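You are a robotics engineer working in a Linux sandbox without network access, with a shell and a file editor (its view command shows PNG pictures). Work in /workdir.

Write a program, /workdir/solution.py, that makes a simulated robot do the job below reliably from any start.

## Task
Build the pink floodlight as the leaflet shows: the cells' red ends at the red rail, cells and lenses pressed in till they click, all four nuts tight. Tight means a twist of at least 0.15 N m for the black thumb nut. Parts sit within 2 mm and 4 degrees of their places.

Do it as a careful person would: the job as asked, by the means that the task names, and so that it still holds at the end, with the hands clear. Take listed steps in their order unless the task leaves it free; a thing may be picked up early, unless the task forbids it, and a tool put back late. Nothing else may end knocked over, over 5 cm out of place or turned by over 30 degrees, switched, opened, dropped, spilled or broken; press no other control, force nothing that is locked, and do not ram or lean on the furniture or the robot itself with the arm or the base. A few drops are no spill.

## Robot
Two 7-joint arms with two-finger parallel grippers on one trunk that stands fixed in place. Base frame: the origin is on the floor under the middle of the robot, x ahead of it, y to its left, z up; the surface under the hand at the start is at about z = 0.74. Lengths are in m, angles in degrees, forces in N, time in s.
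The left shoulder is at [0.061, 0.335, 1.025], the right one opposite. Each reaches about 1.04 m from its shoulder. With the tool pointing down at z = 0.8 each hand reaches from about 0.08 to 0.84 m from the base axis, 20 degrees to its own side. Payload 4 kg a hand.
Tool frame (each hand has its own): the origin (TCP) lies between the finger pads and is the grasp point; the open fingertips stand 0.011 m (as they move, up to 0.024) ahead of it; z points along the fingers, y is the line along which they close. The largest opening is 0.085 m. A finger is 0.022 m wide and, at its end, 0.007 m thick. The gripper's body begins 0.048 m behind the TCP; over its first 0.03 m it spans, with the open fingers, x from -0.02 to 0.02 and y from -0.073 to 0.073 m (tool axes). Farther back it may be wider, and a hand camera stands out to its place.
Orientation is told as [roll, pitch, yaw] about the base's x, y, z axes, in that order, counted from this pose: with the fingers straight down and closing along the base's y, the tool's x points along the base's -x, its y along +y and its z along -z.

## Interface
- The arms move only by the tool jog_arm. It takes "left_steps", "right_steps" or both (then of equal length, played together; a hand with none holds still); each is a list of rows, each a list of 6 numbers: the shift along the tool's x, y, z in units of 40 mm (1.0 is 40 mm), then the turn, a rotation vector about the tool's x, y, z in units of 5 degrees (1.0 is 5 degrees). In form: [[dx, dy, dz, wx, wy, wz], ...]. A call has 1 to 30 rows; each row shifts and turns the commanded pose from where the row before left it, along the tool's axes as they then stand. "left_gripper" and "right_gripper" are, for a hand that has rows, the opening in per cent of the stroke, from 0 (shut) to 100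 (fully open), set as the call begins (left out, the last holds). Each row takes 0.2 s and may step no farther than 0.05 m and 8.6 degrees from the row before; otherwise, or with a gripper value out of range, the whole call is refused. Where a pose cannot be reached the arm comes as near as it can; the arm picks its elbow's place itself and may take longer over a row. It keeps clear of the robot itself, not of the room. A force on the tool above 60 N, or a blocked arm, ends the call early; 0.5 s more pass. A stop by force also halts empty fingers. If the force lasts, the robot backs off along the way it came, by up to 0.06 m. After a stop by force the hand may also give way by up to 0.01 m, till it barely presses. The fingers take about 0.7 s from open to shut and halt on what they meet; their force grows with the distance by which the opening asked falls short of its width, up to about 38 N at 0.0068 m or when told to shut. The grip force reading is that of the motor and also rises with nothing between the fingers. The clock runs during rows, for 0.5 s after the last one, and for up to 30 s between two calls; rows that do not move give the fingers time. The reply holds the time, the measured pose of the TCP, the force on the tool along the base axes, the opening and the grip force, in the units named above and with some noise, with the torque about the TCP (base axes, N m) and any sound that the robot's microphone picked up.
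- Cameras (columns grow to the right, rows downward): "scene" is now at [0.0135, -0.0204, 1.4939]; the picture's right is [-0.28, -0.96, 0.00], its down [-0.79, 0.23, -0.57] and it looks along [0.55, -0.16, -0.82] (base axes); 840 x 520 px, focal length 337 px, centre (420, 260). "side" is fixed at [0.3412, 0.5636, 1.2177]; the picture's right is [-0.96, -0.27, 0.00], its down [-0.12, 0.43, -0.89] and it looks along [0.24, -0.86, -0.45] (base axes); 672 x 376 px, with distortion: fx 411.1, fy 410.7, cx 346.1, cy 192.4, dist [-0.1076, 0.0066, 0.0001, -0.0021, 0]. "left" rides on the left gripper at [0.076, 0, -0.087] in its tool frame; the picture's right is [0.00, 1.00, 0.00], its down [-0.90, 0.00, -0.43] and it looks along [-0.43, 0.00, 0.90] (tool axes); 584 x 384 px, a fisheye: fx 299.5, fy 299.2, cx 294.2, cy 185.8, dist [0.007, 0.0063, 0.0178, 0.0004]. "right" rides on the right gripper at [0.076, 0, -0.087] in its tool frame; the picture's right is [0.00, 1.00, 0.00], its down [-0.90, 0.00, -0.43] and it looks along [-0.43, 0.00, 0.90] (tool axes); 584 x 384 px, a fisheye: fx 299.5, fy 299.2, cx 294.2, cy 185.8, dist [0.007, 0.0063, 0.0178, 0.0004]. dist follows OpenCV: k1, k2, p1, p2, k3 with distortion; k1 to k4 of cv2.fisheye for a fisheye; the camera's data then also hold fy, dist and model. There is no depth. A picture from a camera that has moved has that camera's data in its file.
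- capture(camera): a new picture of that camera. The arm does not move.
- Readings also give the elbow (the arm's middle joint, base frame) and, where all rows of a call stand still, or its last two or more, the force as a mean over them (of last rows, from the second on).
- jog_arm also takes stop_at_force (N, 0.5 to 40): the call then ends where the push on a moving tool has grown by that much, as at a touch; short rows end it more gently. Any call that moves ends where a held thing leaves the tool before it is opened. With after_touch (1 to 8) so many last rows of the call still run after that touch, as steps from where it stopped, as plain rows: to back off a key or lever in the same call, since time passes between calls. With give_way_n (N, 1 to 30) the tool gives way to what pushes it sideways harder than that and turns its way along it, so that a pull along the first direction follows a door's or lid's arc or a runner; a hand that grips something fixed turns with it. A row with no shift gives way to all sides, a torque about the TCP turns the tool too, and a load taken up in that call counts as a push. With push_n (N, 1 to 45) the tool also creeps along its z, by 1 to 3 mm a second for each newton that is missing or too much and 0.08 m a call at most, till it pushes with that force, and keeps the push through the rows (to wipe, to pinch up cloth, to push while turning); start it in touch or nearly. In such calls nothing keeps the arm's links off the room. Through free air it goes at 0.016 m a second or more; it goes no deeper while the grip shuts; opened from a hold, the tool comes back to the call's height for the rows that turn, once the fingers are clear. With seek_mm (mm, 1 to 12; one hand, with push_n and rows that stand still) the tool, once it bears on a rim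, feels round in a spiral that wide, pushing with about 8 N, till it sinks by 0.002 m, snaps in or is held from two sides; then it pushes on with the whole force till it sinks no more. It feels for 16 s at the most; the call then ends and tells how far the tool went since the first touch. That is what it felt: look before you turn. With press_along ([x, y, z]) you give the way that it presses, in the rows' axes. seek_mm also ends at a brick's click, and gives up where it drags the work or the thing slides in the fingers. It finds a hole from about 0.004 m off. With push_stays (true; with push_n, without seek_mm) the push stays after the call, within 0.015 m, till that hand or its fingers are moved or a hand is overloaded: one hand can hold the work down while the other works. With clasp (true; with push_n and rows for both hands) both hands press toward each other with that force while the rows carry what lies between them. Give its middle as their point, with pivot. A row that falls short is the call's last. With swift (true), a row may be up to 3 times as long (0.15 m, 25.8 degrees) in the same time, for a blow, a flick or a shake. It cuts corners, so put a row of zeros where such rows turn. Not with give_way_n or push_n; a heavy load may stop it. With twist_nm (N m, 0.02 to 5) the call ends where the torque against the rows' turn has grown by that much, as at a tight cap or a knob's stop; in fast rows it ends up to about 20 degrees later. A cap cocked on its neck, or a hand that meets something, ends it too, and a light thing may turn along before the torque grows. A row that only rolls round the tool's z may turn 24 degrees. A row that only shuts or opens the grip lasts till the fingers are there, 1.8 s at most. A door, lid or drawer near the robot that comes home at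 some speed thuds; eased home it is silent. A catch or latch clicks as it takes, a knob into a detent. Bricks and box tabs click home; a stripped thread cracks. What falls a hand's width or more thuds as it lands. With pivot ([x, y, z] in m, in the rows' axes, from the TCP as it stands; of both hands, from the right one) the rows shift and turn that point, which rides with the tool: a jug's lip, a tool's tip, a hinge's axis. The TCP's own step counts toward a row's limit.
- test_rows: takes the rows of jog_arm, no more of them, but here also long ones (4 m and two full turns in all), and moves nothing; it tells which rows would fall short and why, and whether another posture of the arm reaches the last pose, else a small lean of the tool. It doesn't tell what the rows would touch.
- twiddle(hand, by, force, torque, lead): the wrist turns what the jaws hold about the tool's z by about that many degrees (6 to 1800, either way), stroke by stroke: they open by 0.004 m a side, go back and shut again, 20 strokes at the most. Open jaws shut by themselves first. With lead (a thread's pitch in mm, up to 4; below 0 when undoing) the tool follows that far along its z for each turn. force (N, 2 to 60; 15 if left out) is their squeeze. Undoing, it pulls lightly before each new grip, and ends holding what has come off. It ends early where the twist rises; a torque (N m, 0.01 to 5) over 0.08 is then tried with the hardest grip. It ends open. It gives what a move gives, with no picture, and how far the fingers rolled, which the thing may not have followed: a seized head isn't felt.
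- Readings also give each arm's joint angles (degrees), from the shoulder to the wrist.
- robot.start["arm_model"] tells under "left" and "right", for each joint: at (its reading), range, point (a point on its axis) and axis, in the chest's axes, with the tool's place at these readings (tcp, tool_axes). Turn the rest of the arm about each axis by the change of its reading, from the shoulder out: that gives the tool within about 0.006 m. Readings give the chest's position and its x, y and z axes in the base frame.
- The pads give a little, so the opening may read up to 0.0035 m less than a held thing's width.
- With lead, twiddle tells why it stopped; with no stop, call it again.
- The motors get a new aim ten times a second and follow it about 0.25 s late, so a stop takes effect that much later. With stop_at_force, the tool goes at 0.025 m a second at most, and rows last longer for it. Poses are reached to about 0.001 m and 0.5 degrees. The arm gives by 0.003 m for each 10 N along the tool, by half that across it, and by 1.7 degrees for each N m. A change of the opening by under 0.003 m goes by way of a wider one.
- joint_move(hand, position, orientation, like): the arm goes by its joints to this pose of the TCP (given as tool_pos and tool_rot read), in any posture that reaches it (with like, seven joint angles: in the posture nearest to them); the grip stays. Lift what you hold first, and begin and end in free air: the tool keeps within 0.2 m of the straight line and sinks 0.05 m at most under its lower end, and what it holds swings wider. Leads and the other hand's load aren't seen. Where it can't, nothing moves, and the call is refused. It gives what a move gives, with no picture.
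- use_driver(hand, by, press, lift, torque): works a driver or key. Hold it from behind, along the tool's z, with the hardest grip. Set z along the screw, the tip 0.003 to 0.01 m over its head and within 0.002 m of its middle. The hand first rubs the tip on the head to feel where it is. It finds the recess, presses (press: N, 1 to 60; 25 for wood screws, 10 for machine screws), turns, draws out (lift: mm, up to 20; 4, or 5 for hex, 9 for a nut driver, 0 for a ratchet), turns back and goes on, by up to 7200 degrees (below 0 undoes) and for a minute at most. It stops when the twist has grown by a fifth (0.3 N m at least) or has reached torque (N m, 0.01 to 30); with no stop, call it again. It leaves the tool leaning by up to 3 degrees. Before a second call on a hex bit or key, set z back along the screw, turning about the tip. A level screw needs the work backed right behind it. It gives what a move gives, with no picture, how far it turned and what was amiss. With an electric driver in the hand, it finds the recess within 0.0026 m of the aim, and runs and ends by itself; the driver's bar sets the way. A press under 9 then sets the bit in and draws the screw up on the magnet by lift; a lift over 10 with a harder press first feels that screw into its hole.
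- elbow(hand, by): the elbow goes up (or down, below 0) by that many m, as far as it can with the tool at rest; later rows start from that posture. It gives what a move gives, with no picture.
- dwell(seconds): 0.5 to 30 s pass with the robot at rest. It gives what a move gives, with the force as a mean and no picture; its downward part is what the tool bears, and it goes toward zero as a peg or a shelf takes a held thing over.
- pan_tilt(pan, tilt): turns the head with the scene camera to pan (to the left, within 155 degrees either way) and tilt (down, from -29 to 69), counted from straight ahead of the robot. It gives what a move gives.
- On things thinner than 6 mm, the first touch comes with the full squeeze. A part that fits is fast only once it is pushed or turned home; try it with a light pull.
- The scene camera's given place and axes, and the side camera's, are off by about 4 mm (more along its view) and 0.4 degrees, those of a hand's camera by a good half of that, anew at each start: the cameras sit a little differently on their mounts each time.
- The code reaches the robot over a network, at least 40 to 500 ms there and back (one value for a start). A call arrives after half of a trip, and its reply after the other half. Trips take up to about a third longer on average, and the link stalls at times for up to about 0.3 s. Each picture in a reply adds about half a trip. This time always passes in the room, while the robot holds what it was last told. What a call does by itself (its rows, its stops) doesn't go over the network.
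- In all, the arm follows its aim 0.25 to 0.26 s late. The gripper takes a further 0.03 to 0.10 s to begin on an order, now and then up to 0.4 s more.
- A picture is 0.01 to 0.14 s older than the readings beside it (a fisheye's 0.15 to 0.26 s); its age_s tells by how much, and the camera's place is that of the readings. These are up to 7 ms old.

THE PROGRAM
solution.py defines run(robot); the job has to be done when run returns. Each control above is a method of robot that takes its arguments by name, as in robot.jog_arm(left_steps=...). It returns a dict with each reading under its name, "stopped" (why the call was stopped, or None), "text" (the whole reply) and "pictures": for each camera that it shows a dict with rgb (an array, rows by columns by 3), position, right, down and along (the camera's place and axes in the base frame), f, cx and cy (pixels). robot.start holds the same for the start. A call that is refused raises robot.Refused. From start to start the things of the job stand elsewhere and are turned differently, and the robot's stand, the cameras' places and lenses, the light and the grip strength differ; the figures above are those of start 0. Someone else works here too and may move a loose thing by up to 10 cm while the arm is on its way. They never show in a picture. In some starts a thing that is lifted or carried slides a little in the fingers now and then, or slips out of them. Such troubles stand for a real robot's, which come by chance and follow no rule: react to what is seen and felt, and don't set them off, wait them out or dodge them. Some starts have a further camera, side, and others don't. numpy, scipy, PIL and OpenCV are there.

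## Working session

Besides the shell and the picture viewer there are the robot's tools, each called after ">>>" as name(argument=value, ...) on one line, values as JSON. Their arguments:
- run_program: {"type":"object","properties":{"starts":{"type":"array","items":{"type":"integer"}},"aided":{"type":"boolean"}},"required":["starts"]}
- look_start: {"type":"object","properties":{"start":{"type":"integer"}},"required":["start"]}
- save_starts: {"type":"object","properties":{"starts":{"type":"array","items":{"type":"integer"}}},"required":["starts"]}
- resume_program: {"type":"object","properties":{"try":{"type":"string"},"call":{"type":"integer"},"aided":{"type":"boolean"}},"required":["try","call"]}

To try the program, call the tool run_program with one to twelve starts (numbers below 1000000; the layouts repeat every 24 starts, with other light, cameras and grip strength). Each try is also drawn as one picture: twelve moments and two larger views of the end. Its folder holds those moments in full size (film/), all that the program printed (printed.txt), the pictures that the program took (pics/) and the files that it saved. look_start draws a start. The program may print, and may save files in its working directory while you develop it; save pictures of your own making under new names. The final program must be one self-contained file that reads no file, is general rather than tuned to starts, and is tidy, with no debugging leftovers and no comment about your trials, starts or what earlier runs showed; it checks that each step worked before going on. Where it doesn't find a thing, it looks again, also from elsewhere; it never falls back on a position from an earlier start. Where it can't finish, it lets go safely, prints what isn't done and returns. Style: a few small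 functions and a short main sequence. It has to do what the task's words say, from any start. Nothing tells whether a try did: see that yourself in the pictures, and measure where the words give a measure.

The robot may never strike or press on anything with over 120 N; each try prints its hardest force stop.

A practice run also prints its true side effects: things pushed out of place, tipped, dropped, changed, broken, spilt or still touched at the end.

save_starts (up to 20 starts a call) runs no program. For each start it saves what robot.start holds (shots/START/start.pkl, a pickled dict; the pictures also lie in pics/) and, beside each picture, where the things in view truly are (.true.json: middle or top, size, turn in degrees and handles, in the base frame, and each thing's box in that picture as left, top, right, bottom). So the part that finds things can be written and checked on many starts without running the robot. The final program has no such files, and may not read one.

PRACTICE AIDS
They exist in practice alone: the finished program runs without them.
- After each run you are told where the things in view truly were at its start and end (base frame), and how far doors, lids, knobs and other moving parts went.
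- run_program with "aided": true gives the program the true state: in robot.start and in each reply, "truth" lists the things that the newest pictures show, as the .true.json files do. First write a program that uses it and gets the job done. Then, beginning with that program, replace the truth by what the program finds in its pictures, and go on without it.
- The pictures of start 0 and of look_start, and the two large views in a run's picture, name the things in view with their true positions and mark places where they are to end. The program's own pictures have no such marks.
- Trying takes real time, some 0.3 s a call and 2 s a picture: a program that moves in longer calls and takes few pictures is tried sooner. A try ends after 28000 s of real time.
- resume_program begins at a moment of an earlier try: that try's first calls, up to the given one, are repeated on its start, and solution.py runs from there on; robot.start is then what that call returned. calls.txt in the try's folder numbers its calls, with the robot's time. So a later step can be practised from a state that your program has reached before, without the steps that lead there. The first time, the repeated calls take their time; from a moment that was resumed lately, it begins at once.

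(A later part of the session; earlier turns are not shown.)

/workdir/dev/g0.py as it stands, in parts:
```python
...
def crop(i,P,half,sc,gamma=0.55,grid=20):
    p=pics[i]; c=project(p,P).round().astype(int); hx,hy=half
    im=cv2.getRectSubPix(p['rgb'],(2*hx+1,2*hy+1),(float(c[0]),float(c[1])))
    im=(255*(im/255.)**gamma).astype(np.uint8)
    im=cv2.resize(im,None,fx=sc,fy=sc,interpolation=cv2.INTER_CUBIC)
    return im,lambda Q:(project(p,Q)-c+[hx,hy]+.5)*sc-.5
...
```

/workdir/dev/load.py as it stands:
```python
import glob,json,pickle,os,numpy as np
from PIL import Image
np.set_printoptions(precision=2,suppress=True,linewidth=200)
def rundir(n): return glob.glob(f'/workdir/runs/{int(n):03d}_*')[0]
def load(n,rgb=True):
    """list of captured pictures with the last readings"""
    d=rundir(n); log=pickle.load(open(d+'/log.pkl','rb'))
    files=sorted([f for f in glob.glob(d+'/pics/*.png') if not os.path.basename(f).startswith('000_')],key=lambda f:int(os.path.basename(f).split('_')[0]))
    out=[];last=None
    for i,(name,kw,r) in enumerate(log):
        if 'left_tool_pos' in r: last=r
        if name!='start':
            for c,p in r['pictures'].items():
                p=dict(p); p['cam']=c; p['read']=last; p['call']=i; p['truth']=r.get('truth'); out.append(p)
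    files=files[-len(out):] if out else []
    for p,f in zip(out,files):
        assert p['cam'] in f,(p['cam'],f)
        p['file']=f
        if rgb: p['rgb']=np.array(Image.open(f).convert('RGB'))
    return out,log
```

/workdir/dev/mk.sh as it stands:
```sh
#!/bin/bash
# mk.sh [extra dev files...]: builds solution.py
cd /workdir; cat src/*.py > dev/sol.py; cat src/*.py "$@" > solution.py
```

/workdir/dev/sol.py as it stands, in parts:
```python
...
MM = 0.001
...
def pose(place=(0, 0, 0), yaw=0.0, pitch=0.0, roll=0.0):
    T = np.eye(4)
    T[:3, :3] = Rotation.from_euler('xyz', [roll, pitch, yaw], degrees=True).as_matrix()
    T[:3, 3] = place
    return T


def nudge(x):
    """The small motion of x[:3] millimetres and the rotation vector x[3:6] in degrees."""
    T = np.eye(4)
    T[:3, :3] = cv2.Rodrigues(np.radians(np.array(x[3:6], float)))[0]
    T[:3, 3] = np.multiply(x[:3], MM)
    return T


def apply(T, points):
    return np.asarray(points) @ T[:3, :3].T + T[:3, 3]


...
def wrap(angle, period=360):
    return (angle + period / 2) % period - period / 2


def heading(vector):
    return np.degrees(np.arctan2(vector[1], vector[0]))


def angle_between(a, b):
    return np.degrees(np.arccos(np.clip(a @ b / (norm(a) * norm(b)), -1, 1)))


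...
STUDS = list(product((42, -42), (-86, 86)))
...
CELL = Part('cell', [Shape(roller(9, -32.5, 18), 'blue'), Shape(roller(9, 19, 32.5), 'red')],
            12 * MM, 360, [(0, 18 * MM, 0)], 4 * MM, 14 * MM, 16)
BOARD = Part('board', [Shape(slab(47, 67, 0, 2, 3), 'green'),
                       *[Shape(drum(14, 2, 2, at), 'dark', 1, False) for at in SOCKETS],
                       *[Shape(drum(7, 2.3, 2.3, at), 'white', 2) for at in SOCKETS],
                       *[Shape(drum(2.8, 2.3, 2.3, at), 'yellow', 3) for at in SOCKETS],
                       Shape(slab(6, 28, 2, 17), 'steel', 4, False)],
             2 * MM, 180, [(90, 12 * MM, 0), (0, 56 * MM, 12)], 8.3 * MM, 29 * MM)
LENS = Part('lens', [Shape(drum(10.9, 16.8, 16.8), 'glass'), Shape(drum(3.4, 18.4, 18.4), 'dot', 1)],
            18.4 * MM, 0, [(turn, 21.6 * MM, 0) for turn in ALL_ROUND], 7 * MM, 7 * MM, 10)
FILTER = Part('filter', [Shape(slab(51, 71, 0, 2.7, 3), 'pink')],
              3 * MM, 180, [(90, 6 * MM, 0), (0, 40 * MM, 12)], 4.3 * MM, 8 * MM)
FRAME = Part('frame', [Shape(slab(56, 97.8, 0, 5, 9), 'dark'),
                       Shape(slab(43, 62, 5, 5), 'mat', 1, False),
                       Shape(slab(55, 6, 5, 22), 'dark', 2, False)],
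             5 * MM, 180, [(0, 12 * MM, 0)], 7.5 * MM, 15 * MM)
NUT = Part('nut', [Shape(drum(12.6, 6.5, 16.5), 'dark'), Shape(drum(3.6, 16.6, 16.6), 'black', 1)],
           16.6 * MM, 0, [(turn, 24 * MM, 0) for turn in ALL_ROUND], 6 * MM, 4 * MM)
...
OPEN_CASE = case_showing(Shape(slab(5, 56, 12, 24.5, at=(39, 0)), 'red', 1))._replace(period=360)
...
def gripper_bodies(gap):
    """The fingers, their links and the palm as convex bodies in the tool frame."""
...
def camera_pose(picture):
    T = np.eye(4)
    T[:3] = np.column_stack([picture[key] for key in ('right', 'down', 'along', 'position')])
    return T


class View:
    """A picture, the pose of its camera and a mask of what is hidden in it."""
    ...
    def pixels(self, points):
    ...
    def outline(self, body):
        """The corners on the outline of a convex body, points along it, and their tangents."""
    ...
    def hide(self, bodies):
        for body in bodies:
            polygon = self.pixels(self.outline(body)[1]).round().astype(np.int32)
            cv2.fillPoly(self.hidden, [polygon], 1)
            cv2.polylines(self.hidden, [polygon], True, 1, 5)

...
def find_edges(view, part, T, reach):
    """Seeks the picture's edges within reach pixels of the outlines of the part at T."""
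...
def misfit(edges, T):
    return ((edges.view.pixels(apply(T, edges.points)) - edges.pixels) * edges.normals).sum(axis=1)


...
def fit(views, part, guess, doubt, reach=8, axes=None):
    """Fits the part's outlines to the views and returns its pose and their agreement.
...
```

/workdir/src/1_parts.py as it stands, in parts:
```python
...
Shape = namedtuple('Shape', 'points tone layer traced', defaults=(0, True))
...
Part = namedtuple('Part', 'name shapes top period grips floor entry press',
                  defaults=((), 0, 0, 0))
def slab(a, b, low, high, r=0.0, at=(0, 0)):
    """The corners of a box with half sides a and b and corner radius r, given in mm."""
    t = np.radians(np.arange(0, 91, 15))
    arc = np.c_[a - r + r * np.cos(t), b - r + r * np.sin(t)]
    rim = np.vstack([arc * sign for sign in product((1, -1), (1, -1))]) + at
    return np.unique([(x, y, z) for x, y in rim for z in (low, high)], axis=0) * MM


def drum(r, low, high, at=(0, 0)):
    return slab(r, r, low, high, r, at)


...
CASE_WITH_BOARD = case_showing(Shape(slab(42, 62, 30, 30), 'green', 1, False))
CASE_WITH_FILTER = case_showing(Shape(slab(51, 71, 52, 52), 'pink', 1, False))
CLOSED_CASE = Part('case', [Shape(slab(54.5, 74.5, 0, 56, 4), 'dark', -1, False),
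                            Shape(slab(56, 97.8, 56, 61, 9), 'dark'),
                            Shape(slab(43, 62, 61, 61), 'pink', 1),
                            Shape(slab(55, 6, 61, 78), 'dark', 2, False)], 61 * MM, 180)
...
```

```bash
cd /workdir && cat > dev/ov.py <<'EOF'
from sol import *
from PIL import Image
def overlay(view, items, scale=2, box=None, reach=1.5, mask=True):
    im=cv2.resize(np.uint8(view.rgb),None,fx=scale,fy=scale,interpolation=cv2.INTER_CUBIC)
    S=lambda p:tuple(np.int32(np.round((np.clip(p,-5000,5000)+.5)*scale-.5)).tolist())
    if mask:
        cs,_=cv2.findContours(cv2.resize(view.hidden,None,fx=scale,fy=scale,interpolation=cv2.INTER_NEAREST),cv2.RETR_LIST,cv2.CHAIN_APPROX_NONE)
        cv2.drawContours(im,cs,-1,(255,160,0),1)
    allp=[]
    for part,T in items:
        for sh in part.shapes:
            px=view.pixels(view.outline(apply(T,sh.points))[1]); allp.append(px)
            if sh.traced:
                for p in px: cv2.circle(im,S(p),0,(0,255,255),-1)
        for e in find_edges(view,part,T,reach):
            for p,m in zip(e.pixels,misfit(e,T)): cv2.circle(im,S(p),1,(0,255,0) if abs(m)<1 else (255,0,0),-1)
    if box=='auto':
        p=np.vstack(allp); c=(p.min(0)+p.max(0))/2; h=max((p.max(0)-p.min(0)).max()*.65,30)
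        box=(c[0]-h,c[1]-h,c[0]+h,c[1]+h)
    im=Image.fromarray(im)
    if box is not None: im=im.crop([int(b*scale) for b in box])
    return im
def sheet(ims,out,cols,size=None):
    if size: ims=[i.resize(size,Image.LANCZOS) for i in ims]
    w,h=ims[0].size; S=Image.new('RGB',(w*cols,h*-(-len(ims)//cols)))
    for i,m in enumerate(ims): S.paste(m,(i%cols*w,i//cols*h))
    S.save(out)
def show(T): return '%7.1f %7.1f %6.1f |'%tuple(T[:3,3]*1000)+' %.1f %.1f %.1f'%tuple(Rotation.from_matrix(T[:3,:3]).as_euler('xyz',degrees=True))
EOF
cat > dev/t2.py <<'EOF'
from ov import *
from load import *
import time
pics,log=load(5)
N={'floodlight case':OPEN_CASE,'lamp board':BOARD,'pink filter':FILTER,'front frame':FRAME,'lithium cell':CELL,'lamp lens':LENS,'black thumb nut':NUT}
rng=np.random.default_rng(0)
res={}
for i,p in enumerate(pics):
    if p['cam']!='right': continue
    v=View(p,camera_pose(p)); r=p['read']
    tool=pose(r['right_tool_pos'],*r['right_tool_rot'][::-1])@np.diag([-1,1,-1,1.])
    v.hide([apply(tool,b) for b in gripper_bodies(r['right_finger_gap'])])
    for t in p['truth']:
        part=N.get(t['name'])
        if not part: continue
        T=pose([*t['centre'][:2],t['foot_top_z'][0]],t['yaw']+90)
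        d=T[:3,3]-v.camera[:3,3]
        if norm(d)>.27 or angle_between(d,v.camera[:3,2])>30: continue
        G=T@nudge([*rng.normal(0,2,2),0,0,0,rng.normal(0,2)])
        t0=time.time();F,q=fit([v],part,G,[4,4,.1,.1,.1,4])
        res.setdefault(part.name,[]).append((i,(F[:2,3]-T[:2,3])*1000,wrap(heading(F[:,0])-heading(T[:,0])),q,time.time()-t0,overlay(v,[(part,F)],3,'auto')))
ims=[]
for n,l in res.items():
    print(n,len(l),'mean',np.mean([x[1] for x in l],0),'sd',np.std([x[1] for x in l],0),'max',np.max([norm(x[1]) for x in l]).round(1),'yaw',np.std([x[2] for x in l]).round(2),'q',np.percentile([x[3] for x in l],[0,50,100]),'t %.2f'%np.mean([x[4] for x in l]))
    ims.append(l[0][5])
ims.append(overlay(v,[],1))
sheet(ims,'v/a.png',4,(330,330))
EOF
dev/mk.sh; cd /workdir; PYTHONPATH=dev python dev/t2.py
```

```text
Traceback (most recent call last):
  File "/workdir/dev/t2.py", line 1, in <module>
    from ov import *
  File "/workdir/dev/ov.py", line 1, in <module>
    from sol import *
  File "/workdir/dev/sol.py", line 10, in <module>
    import cv2
ModuleNotFoundError: No module named 'cv2'
```

```bash
cd /workdir; echo $PYTHONPATH; python dev/t2.py
```

```text
board 7 mean [0.87 0.61] sd [0.6 0.6] max 2.0 yaw 0.03 q [0.83 0.97 0.99] t 0.08
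nut 6 mean [0.28 0.77] sd [0.44 1.45] max 3.3 yaw 0.74 q [0.65 0.83 0.97] t 0.01
filter 3 mean [1.   0.86] sd [0.6 0.5] max 2.1 yaw 0.01 q [0.36 0.69 0.8 ] t 0.01
case 6 mean [ 0.57 -0.14] sd [0.57 1.21] max 2.7 yaw 0.47 q [0.43 0.49 0.75] t 0.04
lens 18 mean [0.79 0.42] sd [0.77 1.22] max 3.1 yaw 2.11 q [0.   0.97 1.  ] t 0.01
cell 1 mean [2.38 2.87] sd [0. 0.] max 3.7 yaw 0.0 q [0.97 0.97 0.97] t 0.01
```

View /workdir/v/a.png

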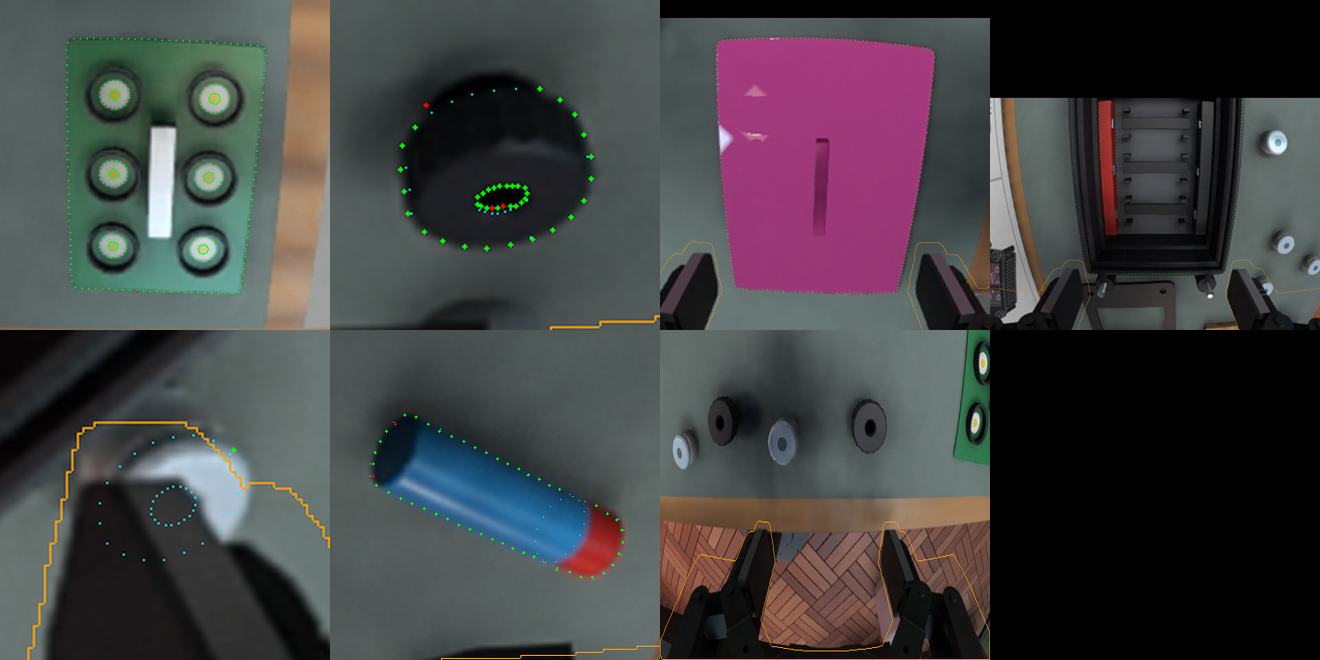

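```bash
cd /workdir; cat > dev/t3.py <<'EOF'
from sol import *
import pickle,json,glob
S={1:np.array([.0615,.3352]),-1:np.array([.0615,-.3352])}
for s in range(24):
    th={(t['name'],tuple(t['centre'])):t for f in glob.glob(f'shots/{s}/pics/*.true.json') for t in json.load(open(f))['things']}.values()
    g=lambda n:[t for t in th if t['name']==n]
    c=g('floodlight case')[0]; C=pose([*c['centre'][:2],.74],c['yaw']+90)
    def far(C): return max(norm(apply(C,[x*MM,y*MM,0])[:2]-S[np.sign(y)]) for x,y in STUDS)
    best=min(((np.hypot(dx,dy*1.5)+abs(dw)*.001,dx,dy,dw) for dx in np.arange(0,-.25,-.01) for dy in np.arange(-.04,.05,.02) for dw in range(-20,21,5) if far(pose(C[:3,3]+[dx,dy,0],c['yaw']+90+dw))<.70))
    sm=g('lamp lens')+g('black thumb nut')
    f=lambda n:' '.join('%.2f,%.2f,%d'%(*t['centre'][:2],wrap(t['yaw']+90)) +('/%d'%t['tilt'] if t['tilt']>2 else '') for t in g(n))
    print(s,'case',f('floodlight case'),'far %.3f'%far(C),np.round(best[1:],2),'minx %.2f'%min(t['centre'][0] for t in sm),'| fr',f('front frame'),'fi',f('pink filter'),'bo',f('lamp board'),'ce',f('lithium cell'))
d=pickle.load(open('shots/0/start.pkl','rb')); print([j['range'] for j in d['arm_model']['left']['joints']] if 'joints' in d['arm_model']['left'] else d['arm_model']['left'])
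EOF
python dev/t3.py
```

```text
0 case 0.68,-0.19,0 far 0.797 [-0.07  0.02 20.  ] minx 0.47 | fr 0.71,0.03,4 fi 0.72,-0.43,-2 bo 0.53,-0.49,-92 ce 0.48,0.12,-38 0.58,0.07,-179 0.49,0.01,143
1 case 0.68,-0.05,0 far 0.729 [-0.02  0.   10.  ] minx 0.45 | fr 0.70,0.17,3 fi 0.72,-0.28,0 bo 0.57,-0.31,7 ce 0.58,0.33,-49 0.49,0.23,136 0.58,0.15,-12
2 case 0.72,-0.02,10 far 0.754 [-0.05  0.   -5.  ] minx 0.48 | fr 0.75,0.21,7 fi 0.75,-0.27,47 bo 0.57,-0.35,66 ce 0.52,0.30,70 0.62,0.23,-180 0.62,0.19,0
3 case 0.72,-0.16,0 far 0.809 [-0.08  0.02 20.  ] minx 0.50 | fr 0.76,0.07,0 fi 0.77,-0.39,-128 bo 0.57,-0.45,-171 ce 0.52,0.17,-96 0.62,0.15,-160 0.61,0.05,-106/15
4 case 0.75,0.02,0 far 0.782 [-0.09  0.    0.  ] minx 0.52 | fr 0.78,0.24,6 fi 0.79,-0.21,0 bo 0.62,-0.32,-154 ce 0.56,0.34,-36/113 0.54,0.24,-86 0.66,0.27,20
5 case 0.75,-0.12,0 far 0.823 [-0.1   0.02 20.  ] minx 0.52 | fr 0.79,0.10,0 fi 0.79,-0.35,0 bo 0.65,-0.35,0 ce 0.57,0.18,89 0.65,0.14,174 0.56,0.09,61/170
6 case 0.72,-0.09,0 far 0.776 [-0.05  0.02 15.  ] minx 0.47 | fr 0.76,0.18,-13 fi 0.76,-0.32,3 bo 0.58,-0.35,-3 ce 0.53,0.23,-112 0.62,0.16,-180 0.62,0.12,0
7 case 0.68,-0.05,0 far 0.729 [-0.02  0.   10.  ] minx 0.45 | fr 0.73,0.17,5 fi 0.72,-0.28,0 bo 0.55,-0.37,114 ce 0.57,0.28,-69/12 0.48,0.23,133 0.58,0.16,7
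8 case 0.68,-0.12,0 far 0.761 [-0.04  0.   20.  ] minx 0.45 | fr 0.72,0.13,-2 fi 0.73,-0.36,-15 bo 0.57,-0.34,-21 ce 0.51,0.24,-137 0.59,0.13,179 0.51,0.05,124
9 case 0.68,-0.05,-5 far 0.735 [-0.03  0.    5.  ] minx 0.44 | fr 0.74,0.22,-3 fi 0.72,-0.28,0 bo 0.57,-0.37,-113 ce 0.47,0.29,75 0.48,0.10,-1 0.59,0.17,-5
10 case 0.72,-0.16,0 far 0.809 [-0.08  0.02 20.  ] minx 0.50 | fr 0.75,0.08,18 fi 0.76,-0.38,0 bo 0.59,-0.48,-11 ce 0.62,0.24,60 0.51,0.05,167 0.62,0.05,6
11 case 0.68,0.02,0 far 0.716 [-0.02  0.    0.  ] minx 0.45 | fr 0.72,0.24,0 fi 0.72,-0.21,0 bo 0.55,-0.30,132 ce 0.61,0.38,116/166 0.48,0.30,-153 0.50,0.22,-72
12 case 0.75,-0.19,0 far 0.857 [-0.14  0.02 20.  ] minx 0.50 | fr 0.79,0.03,0 fi 0.80,-0.42,-5 bo 0.64,-0.43,15 ce 0.57,0.16,38 0.55,-0.00,145 0.67,-0.04,146
13 case 0.68,-0.05,0 far 0.729 [-0.02  0.   10.  ] minx 0.45 | fr 0.72,0.17,0 fi 0.71,-0.29,1 bo 0.53,-0.33,48 ce 0.59,0.24,3 0.52,0.31,56 0.50,0.14,113
14 case 0.72,-0.02,0 far 0.748 [-0.05  0.    5.  ] minx 0.50 | fr 0.74,0.22,-3 fi 0.76,-0.24,-1 bo 0.60,-0.26,-2 ce 0.60,0.33,53 0.52,0.26,-155 0.63,0.17,-1
15 case 0.68,-0.05,0 far 0.729 [-0.02  0.   10.  ] minx 0.45 | fr 0.73,0.21,-9 fi 0.74,-0.29,44 bo 0.55,-0.30,-126 ce 0.53,0.27,-148 0.49,0.17,-166 0.59,0.15,0
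16 case 0.68,-0.12,0 far 0.761 [-0.04  0.   20.  ] minx 0.46 | fr 0.72,0.12,7 fi 0.72,-0.35,0 bo 0.58,-0.43,47 ce 0.52,0.21,37/129 0.48,0.09,132 0.58,0.10,-6
17 case 0.68,-0.05,0 far 0.729 [-0.02  0.   10.  ] minx 0.45 | fr 0.72,0.17,0 fi 0.72,-0.29,4 bo 0.57,-0.32,6 ce 0.56,0.30,-71 0.49,0.22,-116 0.51,0.12,-78
18 case 0.72,-0.16,0 far 0.809 [-0.08  0.02 20.  ] minx 0.50 | fr 0.76,0.07,0 fi 0.76,-0.38,0 bo 0.55,-0.44,150 ce 0.60,0.19,90/10 0.61,0.10,-177 0.56,0.03,105
19 case 0.68,-0.12,0 far 0.761 [-0.04  0.   20.  ] minx 0.46 | fr 0.71,0.11,5 fi 0.72,-0.35,0 bo 0.55,-0.43,11 ce 0.61,0.29,-30 0.49,0.06,-67 0.58,0.09,0
20 case 0.72,-0.09,0 far 0.776 [-0.05  0.02 15.  ] minx 0.50 | fr 0.76,0.14,0 fi 0.77,-0.33,-7 bo 0.60,-0.35,14 ce 0.62,0.27,47/180 0.51,0.18,156 0.61,0.12,-1
21 case 0.68,-0.05,0 far 0.729 [-0.02  0.   10.  ] minx 0.47 | fr 0.72,0.17,0 fi 0.73,-0.29,-5 bo 0.57,-0.31,2 ce 0.61,0.30,-166 0.49,0.05,-40 0.60,0.16,9
22 case 0.68,-0.12,0 far 0.761 [-0.04  0.   20.  ] minx 0.44 | fr 0.73,0.10,3 fi 0.72,-0.35,0 bo 0.57,-0.38,0 ce 0.61,0.27,-110 0.48,0.17,-28 0.52,0.09,10/10
23 case 0.68,-0.12,0 far 0.761 [-0.04  0.   20.  ] minx 0.47 | fr 0.73,0.12,-5 fi 0.72,-0.37,-3 bo 0.52,-0.44,105 ce 0.63,0.24,118 0.55,0.16,-172 0.55,0.12,8
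{'at': [15.84, 20.19, -21.18, 75.54, 7.18, 85.57, 143.61], 'range': [[-175.0, 175.0], [-126.0, 126.0], [-175.0, 175.0], [2.0, 145.0], [-175.0, 175.0], [-117.0, 117.0], [-175.0, 175.0]], 'point': [[0.06, 0.33, -0.1284], [0.0615, 0.3352, 0.0], [0.1331, 0.3215, 0.1975], [0.1992, 0.2965, 0.3957], [0.3628, 0.1681, 0.3804], [0.4477, 0.1053, 0.3722], [0.4476, 0.1052, 0.2048]], 'axis': [[0.0, 0.0, -1.0], [0.273, 0.962, 0.0], [0.332, -0.0942, 0.9386], [0.5807, 0.8045, -0.1247], [0.8027, -0.5914, -0.0773], [0.5932, 0.8051, 0.0], [-0.0001, 0.0, -1.0]], 'slides': [False, False, False, False, False, False, False], 'tcp': [0.4476, 0.1052, 0.0627], 'tool_axes': [[-1.0, -0.0001, 0.0001], [-0.0001, 1.0, 0.0], [-0.0001, 0.0, -1.0]]}
```

```bash
cd /workdir; ls runs/007_start0/film runs/007_start0; cat > dev/t4.py <<'EOF'
from sol import *
import pickle,json,glob
for s in range(24):
    th=list({(t['name'],tuple(t['centre'])):t for f in glob.glob(f'shots/{s}/pics/*.true.json') for t in json.load(open(f))['things']}.values())
    g=lambda n:[t for t in th if t['name']==n]
    sm=g('lamp lens')+g('black thumb nut')
    def gap(a,b):
        l=apply(inv(pose(b['centre'],b['yaw'])),a['centre'])[:2]; return norm(np.maximum(abs(l)-np.array(b['size'][:2])/2,0))*1000
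    print(s,'pair %d'%(min(norm(np.subtract(a['centre'],b['centre'])) for a in sm for b in sm if a is not b)*1000),*[n[:7]+' %d'%min(gap(a,b) for a in sm for b in g(n)) for n in ('floodlight case','lamp board','lithium cell','pink filter')],end=' ; ')
print({t['name']:t for t in th})
EOF
python dev/t4.py
```

```text
runs/007_start0:
calls.txt
film
film.png
log.pkl
pics
printed.txt
solution.py

runs/007_start0/film:
00_0s.png
01_17s.png
02_28s.png
03_35s.png
04_49s.png
05_62s.png
06_74s.png
07_88s.png
08_102s.png
09_107s.png
10_120s.png
11_134s.png
0 pair 52 floodli 49 lamp bo 94 lithium 68 pink fi 51 ; 1 pair 48 floodli 60 lamp bo 122 lithium 73 pink fi 160 ; 2 pair 53 floodli 41 lamp bo 104 lithium 59 pink fi 132 ; 3 pair 53 floodli 56 lamp bo 49 lithium 43 pink fi 173 ; 4 pair 51 floodli 39 lamp bo 118 lithium 28 pink fi 82 ; 5 pair 48 floodli 39 lamp bo 90 lithium 56 pink fi 160 ; 6 pair 59 floodli 22 lamp bo 92 lithium 52 pink fi 91 ; 7 pair 45 floodli 21 lamp bo 105 lithium 81 pink fi 64 ; 8 pair 49 floodli 44 lamp bo 49 lithium 40 pink fi 189 ; 9 pair 52 floodli 50 lamp bo 84 lithium 48 pink fi 147 ; 10 pair 51 floodli 45 lamp bo 66 lithium 54 pink fi 127 ; 11 pair 59 floodli 32 lamp bo 78 lithium 40 pink fi 107 ; 12 pair 46 floodli 39 lamp bo 64 lithium 29 pink fi 170 ; 13 pair 56 floodli 16 lamp bo 107 lithium 41 pink fi 54 ; 14 pair 44 floodli 42 lamp bo 68 lithium 66 pink fi 175 ; 15 pair 49 floodli 65 lamp bo 54 lithium 67 pink fi 105 ; 16 pair 47 floodli 51 lamp bo 45 lithium 74 pink fi 148 ; 17 pair 48 floodli 38 lamp bo 108 lithium 58 pink fi 112 ; 18 pair 47 floodli 54 lamp bo 41 lithium 53 pink fi 103 ; 19 pair 41 floodli 22 lamp bo 110 lithium 48 pink fi 118 ; 20 pair 56 floodli 46 lamp bo 54 lithium 63 pink fi 171 ; 21 pair 51 floodli 35 lamp bo 64 lithium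 37 pink fi 74 ; 22 pair 44 floodli 51 lamp bo 36 lithium 66 pink fi 43 ; 23 pair 55 floodli 19 lamp bo 100 lithium 72 pink fi 53 ; {'floodlight case': {'name': 'floodlight case', 'centre': [0.683, -0.123, 0.775], 'size': [0.188, 0.112, 0.07], 'yaw': -90.0, 'tilt': 0, 'foot_top_z': [0.74, 0.81], 'box': [55, 188, 186, 279]}, 'lamp board': {'name': 'lamp board', 'centre': [0.517, -0.443, 0.748], 'size': [0.135, 0.095, 0.017], 'yaw': 15.0, 'tilt': 0, 'foot_top_z': [0.74, 0.757], 'box': [-52, 78, 13, 174]}, 'pink filter': {'name': 'pink filter', 'centre': [0.718, -0.369, 0.746], 'size': [0.143, 0.103, 0.012], 'yaw': -93.0, 'tilt': 0, 'foot_top_z': [0.74, 0.752], 'box': [4, 204, 69, 258]}, 'front frame': {'name': 'front frame', 'centre': [0.733, 0.117, 0.751], 'size': [0.196, 0.112, 0.022], 'yaw': -95.0, 'tilt': 0, 'foot_top_z': [0.74, 0.762], 'box': [221, 217, 360, 287]}, 'lithium cell': {'name': 'lithium cell', 'centre': [0.551, 0.12, 0.759], 'size': [0.018, 0.065, 0.018], 'yaw': -82.0, 'tilt': 0, 'foot_top_z': [0.75, 0.768], 'box': [278, 107, 301, 164]}, 'lamp lens': {'name': 'lamp lens', 'centre': [0.608, -0.076, 0.749], 'size': [0.022, 0.022, 0.018], 'yaw': -113.0, 'tilt': 0, 'foot_top_z': [0.74, 0.758], 'box': [136, 170, 155, 188]}, 'black thumb nut': {'name': 'black thumb nut', 'centre': [0.617, -0.29, 0.748], 'size': [0.025, 0.025, 0.017], 'yaw': -118.0, 'tilt': 0, 'foot_top_z': [0.74, 0.757], 'box': [34, 177, 49, 194]}}
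```

View /workdir/start0/pics/000_side.png

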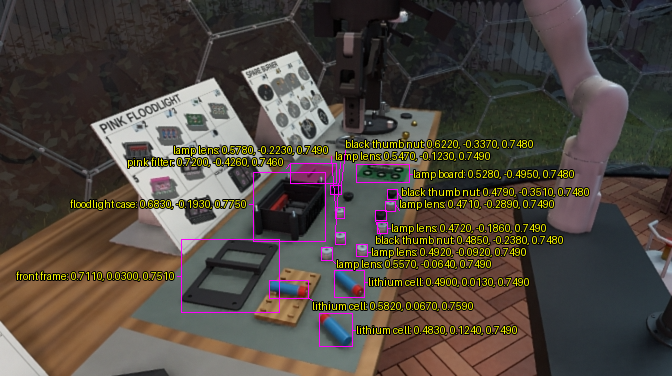

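```bash
cd /workdir; cat >> dev/ov.py <<'EOF'
N={'floodlight case':OPEN_CASE,'lamp board':BOARD,'pink filter':FILTER,'front frame':FRAME,'lithium cell':CELL,'lamp lens':LENS,'black thumb nut':NUT}
MOUNT0=np.array([[0, -0.9026, -0.4305, 0.076], [1, 0, 0, 0], [0, -0.4305, 0.9026, -0.087], [0, 0, 0, 1]])
def hand_view(p,mount=MOUNT0):
    r=p['read']; n=p['cam']
    tool=pose(r[n+'_tool_pos'],*r[n+'_tool_rot'][::-1])@np.diag([-1,1,-1,1.])
    v=View(p,tool@mount,tool); v.hide([apply(tool,b) for b in gripper_bodies(r[n+'_finger_gap'])]); return v
EOF
python - <<'EOF'
import re
s=open('/workdir/dev/t2.py').read()
a=s.index("    v=View(p,camera"); b=s.index("    for t in p['truth']")
s=s[:a]+"    v=hand_view(p)\n"+s[b:]
open('/workdir/dev/t2.py','w').write(s)
EOF
python dev/t2.py
cat > dev/t5.py <<'EOF'
from ov import *
from load import *
pics,log=load(7)
C=pose([.6832,-.1932,.74])
ims=[]
for i,part in ((1,CASE_WITH_BOARD),(5,CASE_WITH_FILTER),(7,CLOSED_CASE),(8,CLOSED_CASE)):
    v=hand_view(pics[i]); F,q=fit([v],part,C,[4,4,.1,.1,.1,4]); print(show(F),q,[(t['centre'],t['yaw']) for t in pics[i]['truth'] if 'case' in t['name']]); ims.append(overlay(v,[(part,F)],2,(100,0,484,384)))
sheet(ims,'v/a.png',2,(700,700))
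EOF
python dev/t5.py
```

```text
board 7 mean [-0.31  0.34] sd [0.44 0.47] max 1.0 yaw 0.03 q [0.98 1.   1.  ] t 0.08
nut 6 mean [-0.63  0.49] sd [0.6  0.76] max 1.9 yaw 0.7 q [0.47 0.86 0.96] t 0.01
filter 3 mean [-0.14  0.71] sd [0.53 0.28] max 1.2 yaw 0.0 q [0.94 0.98 0.98] t 0.01
case 6 mean [-0.32 -0.16] sd [1.25 1.11] max 2.7 yaw 0.6 q [0.34 0.44 0.61] t 0.04
lens 18 mean [-0.01  0.25] sd [0.83 0.93] max 3.1 yaw 1.82 q [0.   0.97 1.  ] t 0.01
cell 1 mean [1.09 1.39] sd [0. 0.] max 1.8 yaw 0.0 q [0.86 0.86 0.86] t 0.01
  684.9  -190.6  740.1 | -0.0 0.0 -0.2 0.5095238095238095 [([0.683, -0.193, 0.775], -90.0)]
  685.0  -190.5  740.0 | -0.0 -0.0 -0.3 0.46226415094339623 [([0.683, -0.193, 0.775], -90.0)]
  682.1  -192.6  740.0 | 0.0 -0.0 -0.2 0.48897058823529416 [([0.683, -0.193, 0.775], -90.0)]
  683.1  -192.7  740.1 | 0.0 -0.0 -0.1 0.5557309605817069 [([0.683, -0.193, 0.775], -90.0)]
```

View /workdir/v/a.png

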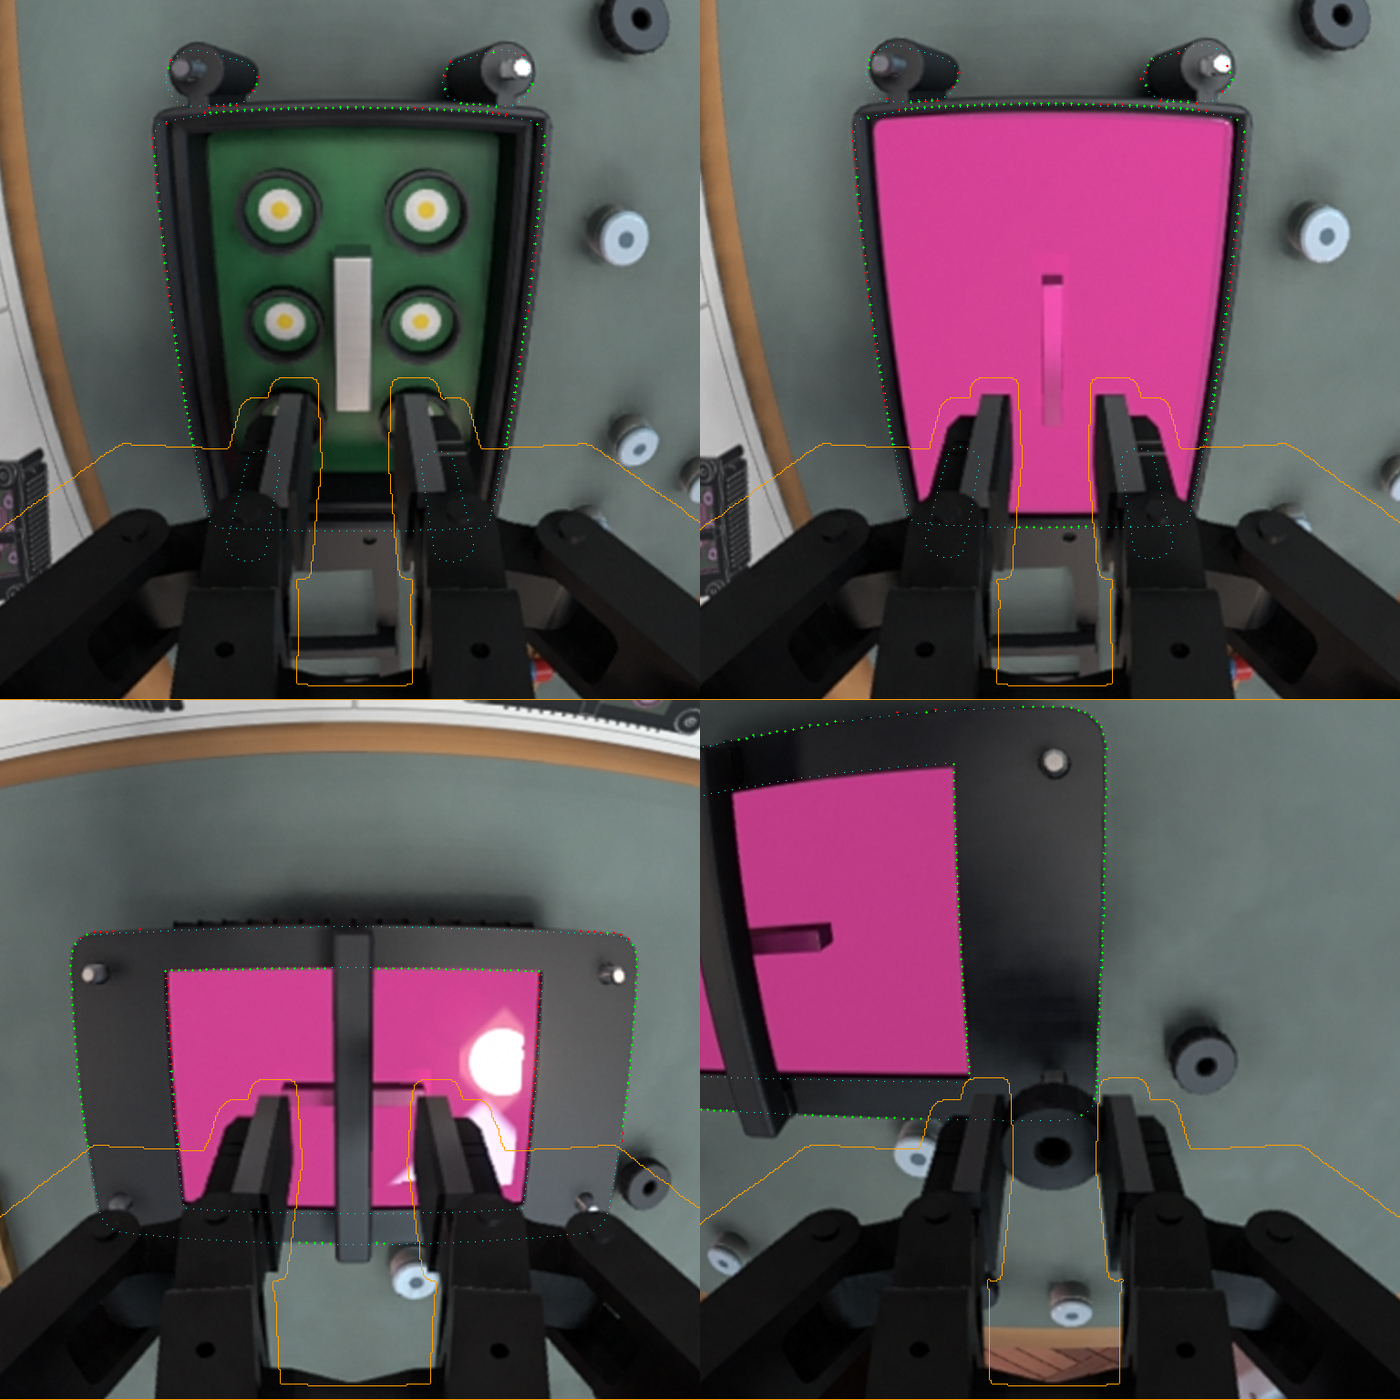

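```bash
cd /workdir; cat > dev/dims.py <<'EOF'
from ov import *
def sdist(view,body,px):
    c=view.outline(body)[0]
    P=view.pixels(np.vstack([np.linspace(a,b,max(1,int(norm(a-b)/.006)),endpoint=False) for a,b in zip(c[:-1],c[1:])]+[c[-1:]]))
    a,d=P[:-1],np.diff(P,axis=0); r=px[:,None]-a; t=np.clip((r*d).sum(2)/((d*d).sum(1)+1e-12),0,1); e=r-t[...,None]*d
    k=norm(e,axis=2).argmin(1); e=e[np.arange(len(k)),k]; return norm(e,axis=1)*np.sign(e[:,0]*d[k,1]-e[:,1]*d[k,0])
def edges_by_shape(view,part,T,reach):
    out=[]
    for i,s in enumerate(part.shapes):
        if s.traced:
            for e in find_edges(view,part._replace(shapes=[x._replace(traced=j==i) for j,x in enumerate(part.shapes)]),T,reach):
                if len(e.pixels): out.append((i,e.pixels))
    return out
def refit(groups,p0,reaches=(5,3,2),mount=True,free=(0,1,5)):
    """groups: [(maker(params)->Part, T, views)]"""
    names=list(p0); n=len(names); x=np.r_[list(p0.values()),np.zeros(6+len(free)*len(groups))].astype(float); x0=x.copy()
    cams={id(v):v.camera for g in groups for v in g[2]}
    def each(x):
        p=dict(zip(names,x))
        for k,(mk,T,views) in enumerate(groups):
            d=np.zeros(6); d[list(free)]=x[n+6+len(free)*k:][:len(free)]; part=mk(p)
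            for v in views:
                v.camera=cams[id(v)]@nudge(x[n:n+6]); yield v,part,T@nudge(d)
    for reach in reaches:
        E=[edges_by_shape(v,part,T,reach) for v,part,T in each(x)]
        def res(x): return np.concatenate([sdist(v,apply(T,part.shapes[i].points),px) for (v,part,T),e in zip(each(x),E) for i,px in e]+[(x-x0)*.05,x[n:n+6]*(0 if mount else 100)])
        s=least_squares(res,x,loss='cauchy',f_scale=reach/4,diff_step=None,max_nfev=12); x=s.x
    print({k:round(float(v),2) for k,v in zip(names,x)},'mount',x[n:n+6].round(2),'pose',x[n+6:][:9].round(2),'med',np.median(abs(s.fun)).round(2))
    return list(each(x))
EOF
cat > dev/t6.py <<'EOF'
from dims import *
from load import *
C=pose([.6832,-.1932,.74])
p5,_=load(5); p7,_=load(7)
def near(P,d=.3,a=40):
    vs=[hand_view(p) for p in p5 if p['cam']=='right']; return [v for v in vs if norm(P-v.camera[:3,3])<d and angle_between(P-v.camera[:3,3],v.camera[:3,2])<a]
def case(p):
    return Part('case',[Shape(slab(p['a'],p['b'],0,p['h'],p['r']),'dark')]+[Shape(drum(p['pr'],0,p['ph'],at),'dark') for at in STUDS]+[Shape(slab(p['ra'],p['rb'],12,p['rh'],at=(p['rx'],0)),'red',1)],0,0)
B=pose([.5278,-.4947,.74],87.7)
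out=refit([(case,C,near(C[:3,3])+[hand_view(p7[1]),hand_view(p7[5])]),(lambda p:BOARD,B,near(B[:3,3]))],dict(a=56,b=76,h=55,r=4,pr=8,ph=56,ra=5,rb=56,rh=24.5,rx=39))
print(len(out))
sheet([overlay(v,[(part,T)],2,(70,0,514,384),mask=False) for v,part,T in out[:6]],'v/a.png',3,(555,480))
EOF
time python dev/t6.py
```

```text
{'a': 55.99, 'b': 76.02, 'h': 55.56, 'r': 5.61, 'pr': 7.85, 'ph': 56.31, 'ra': 4.43, 'rb': 55.4, 'rh': 25.66, 'rx': 38.81} mount [ 0.08 -0.39  0.49  0.03  0.16 -0.2 ] pose [ 0.04 -0.05  0.09 -0.04  0.08  0.1 ] med 0.22
16
real	0m40.678s
user	0m41.883s
sys	0m0.207s
```

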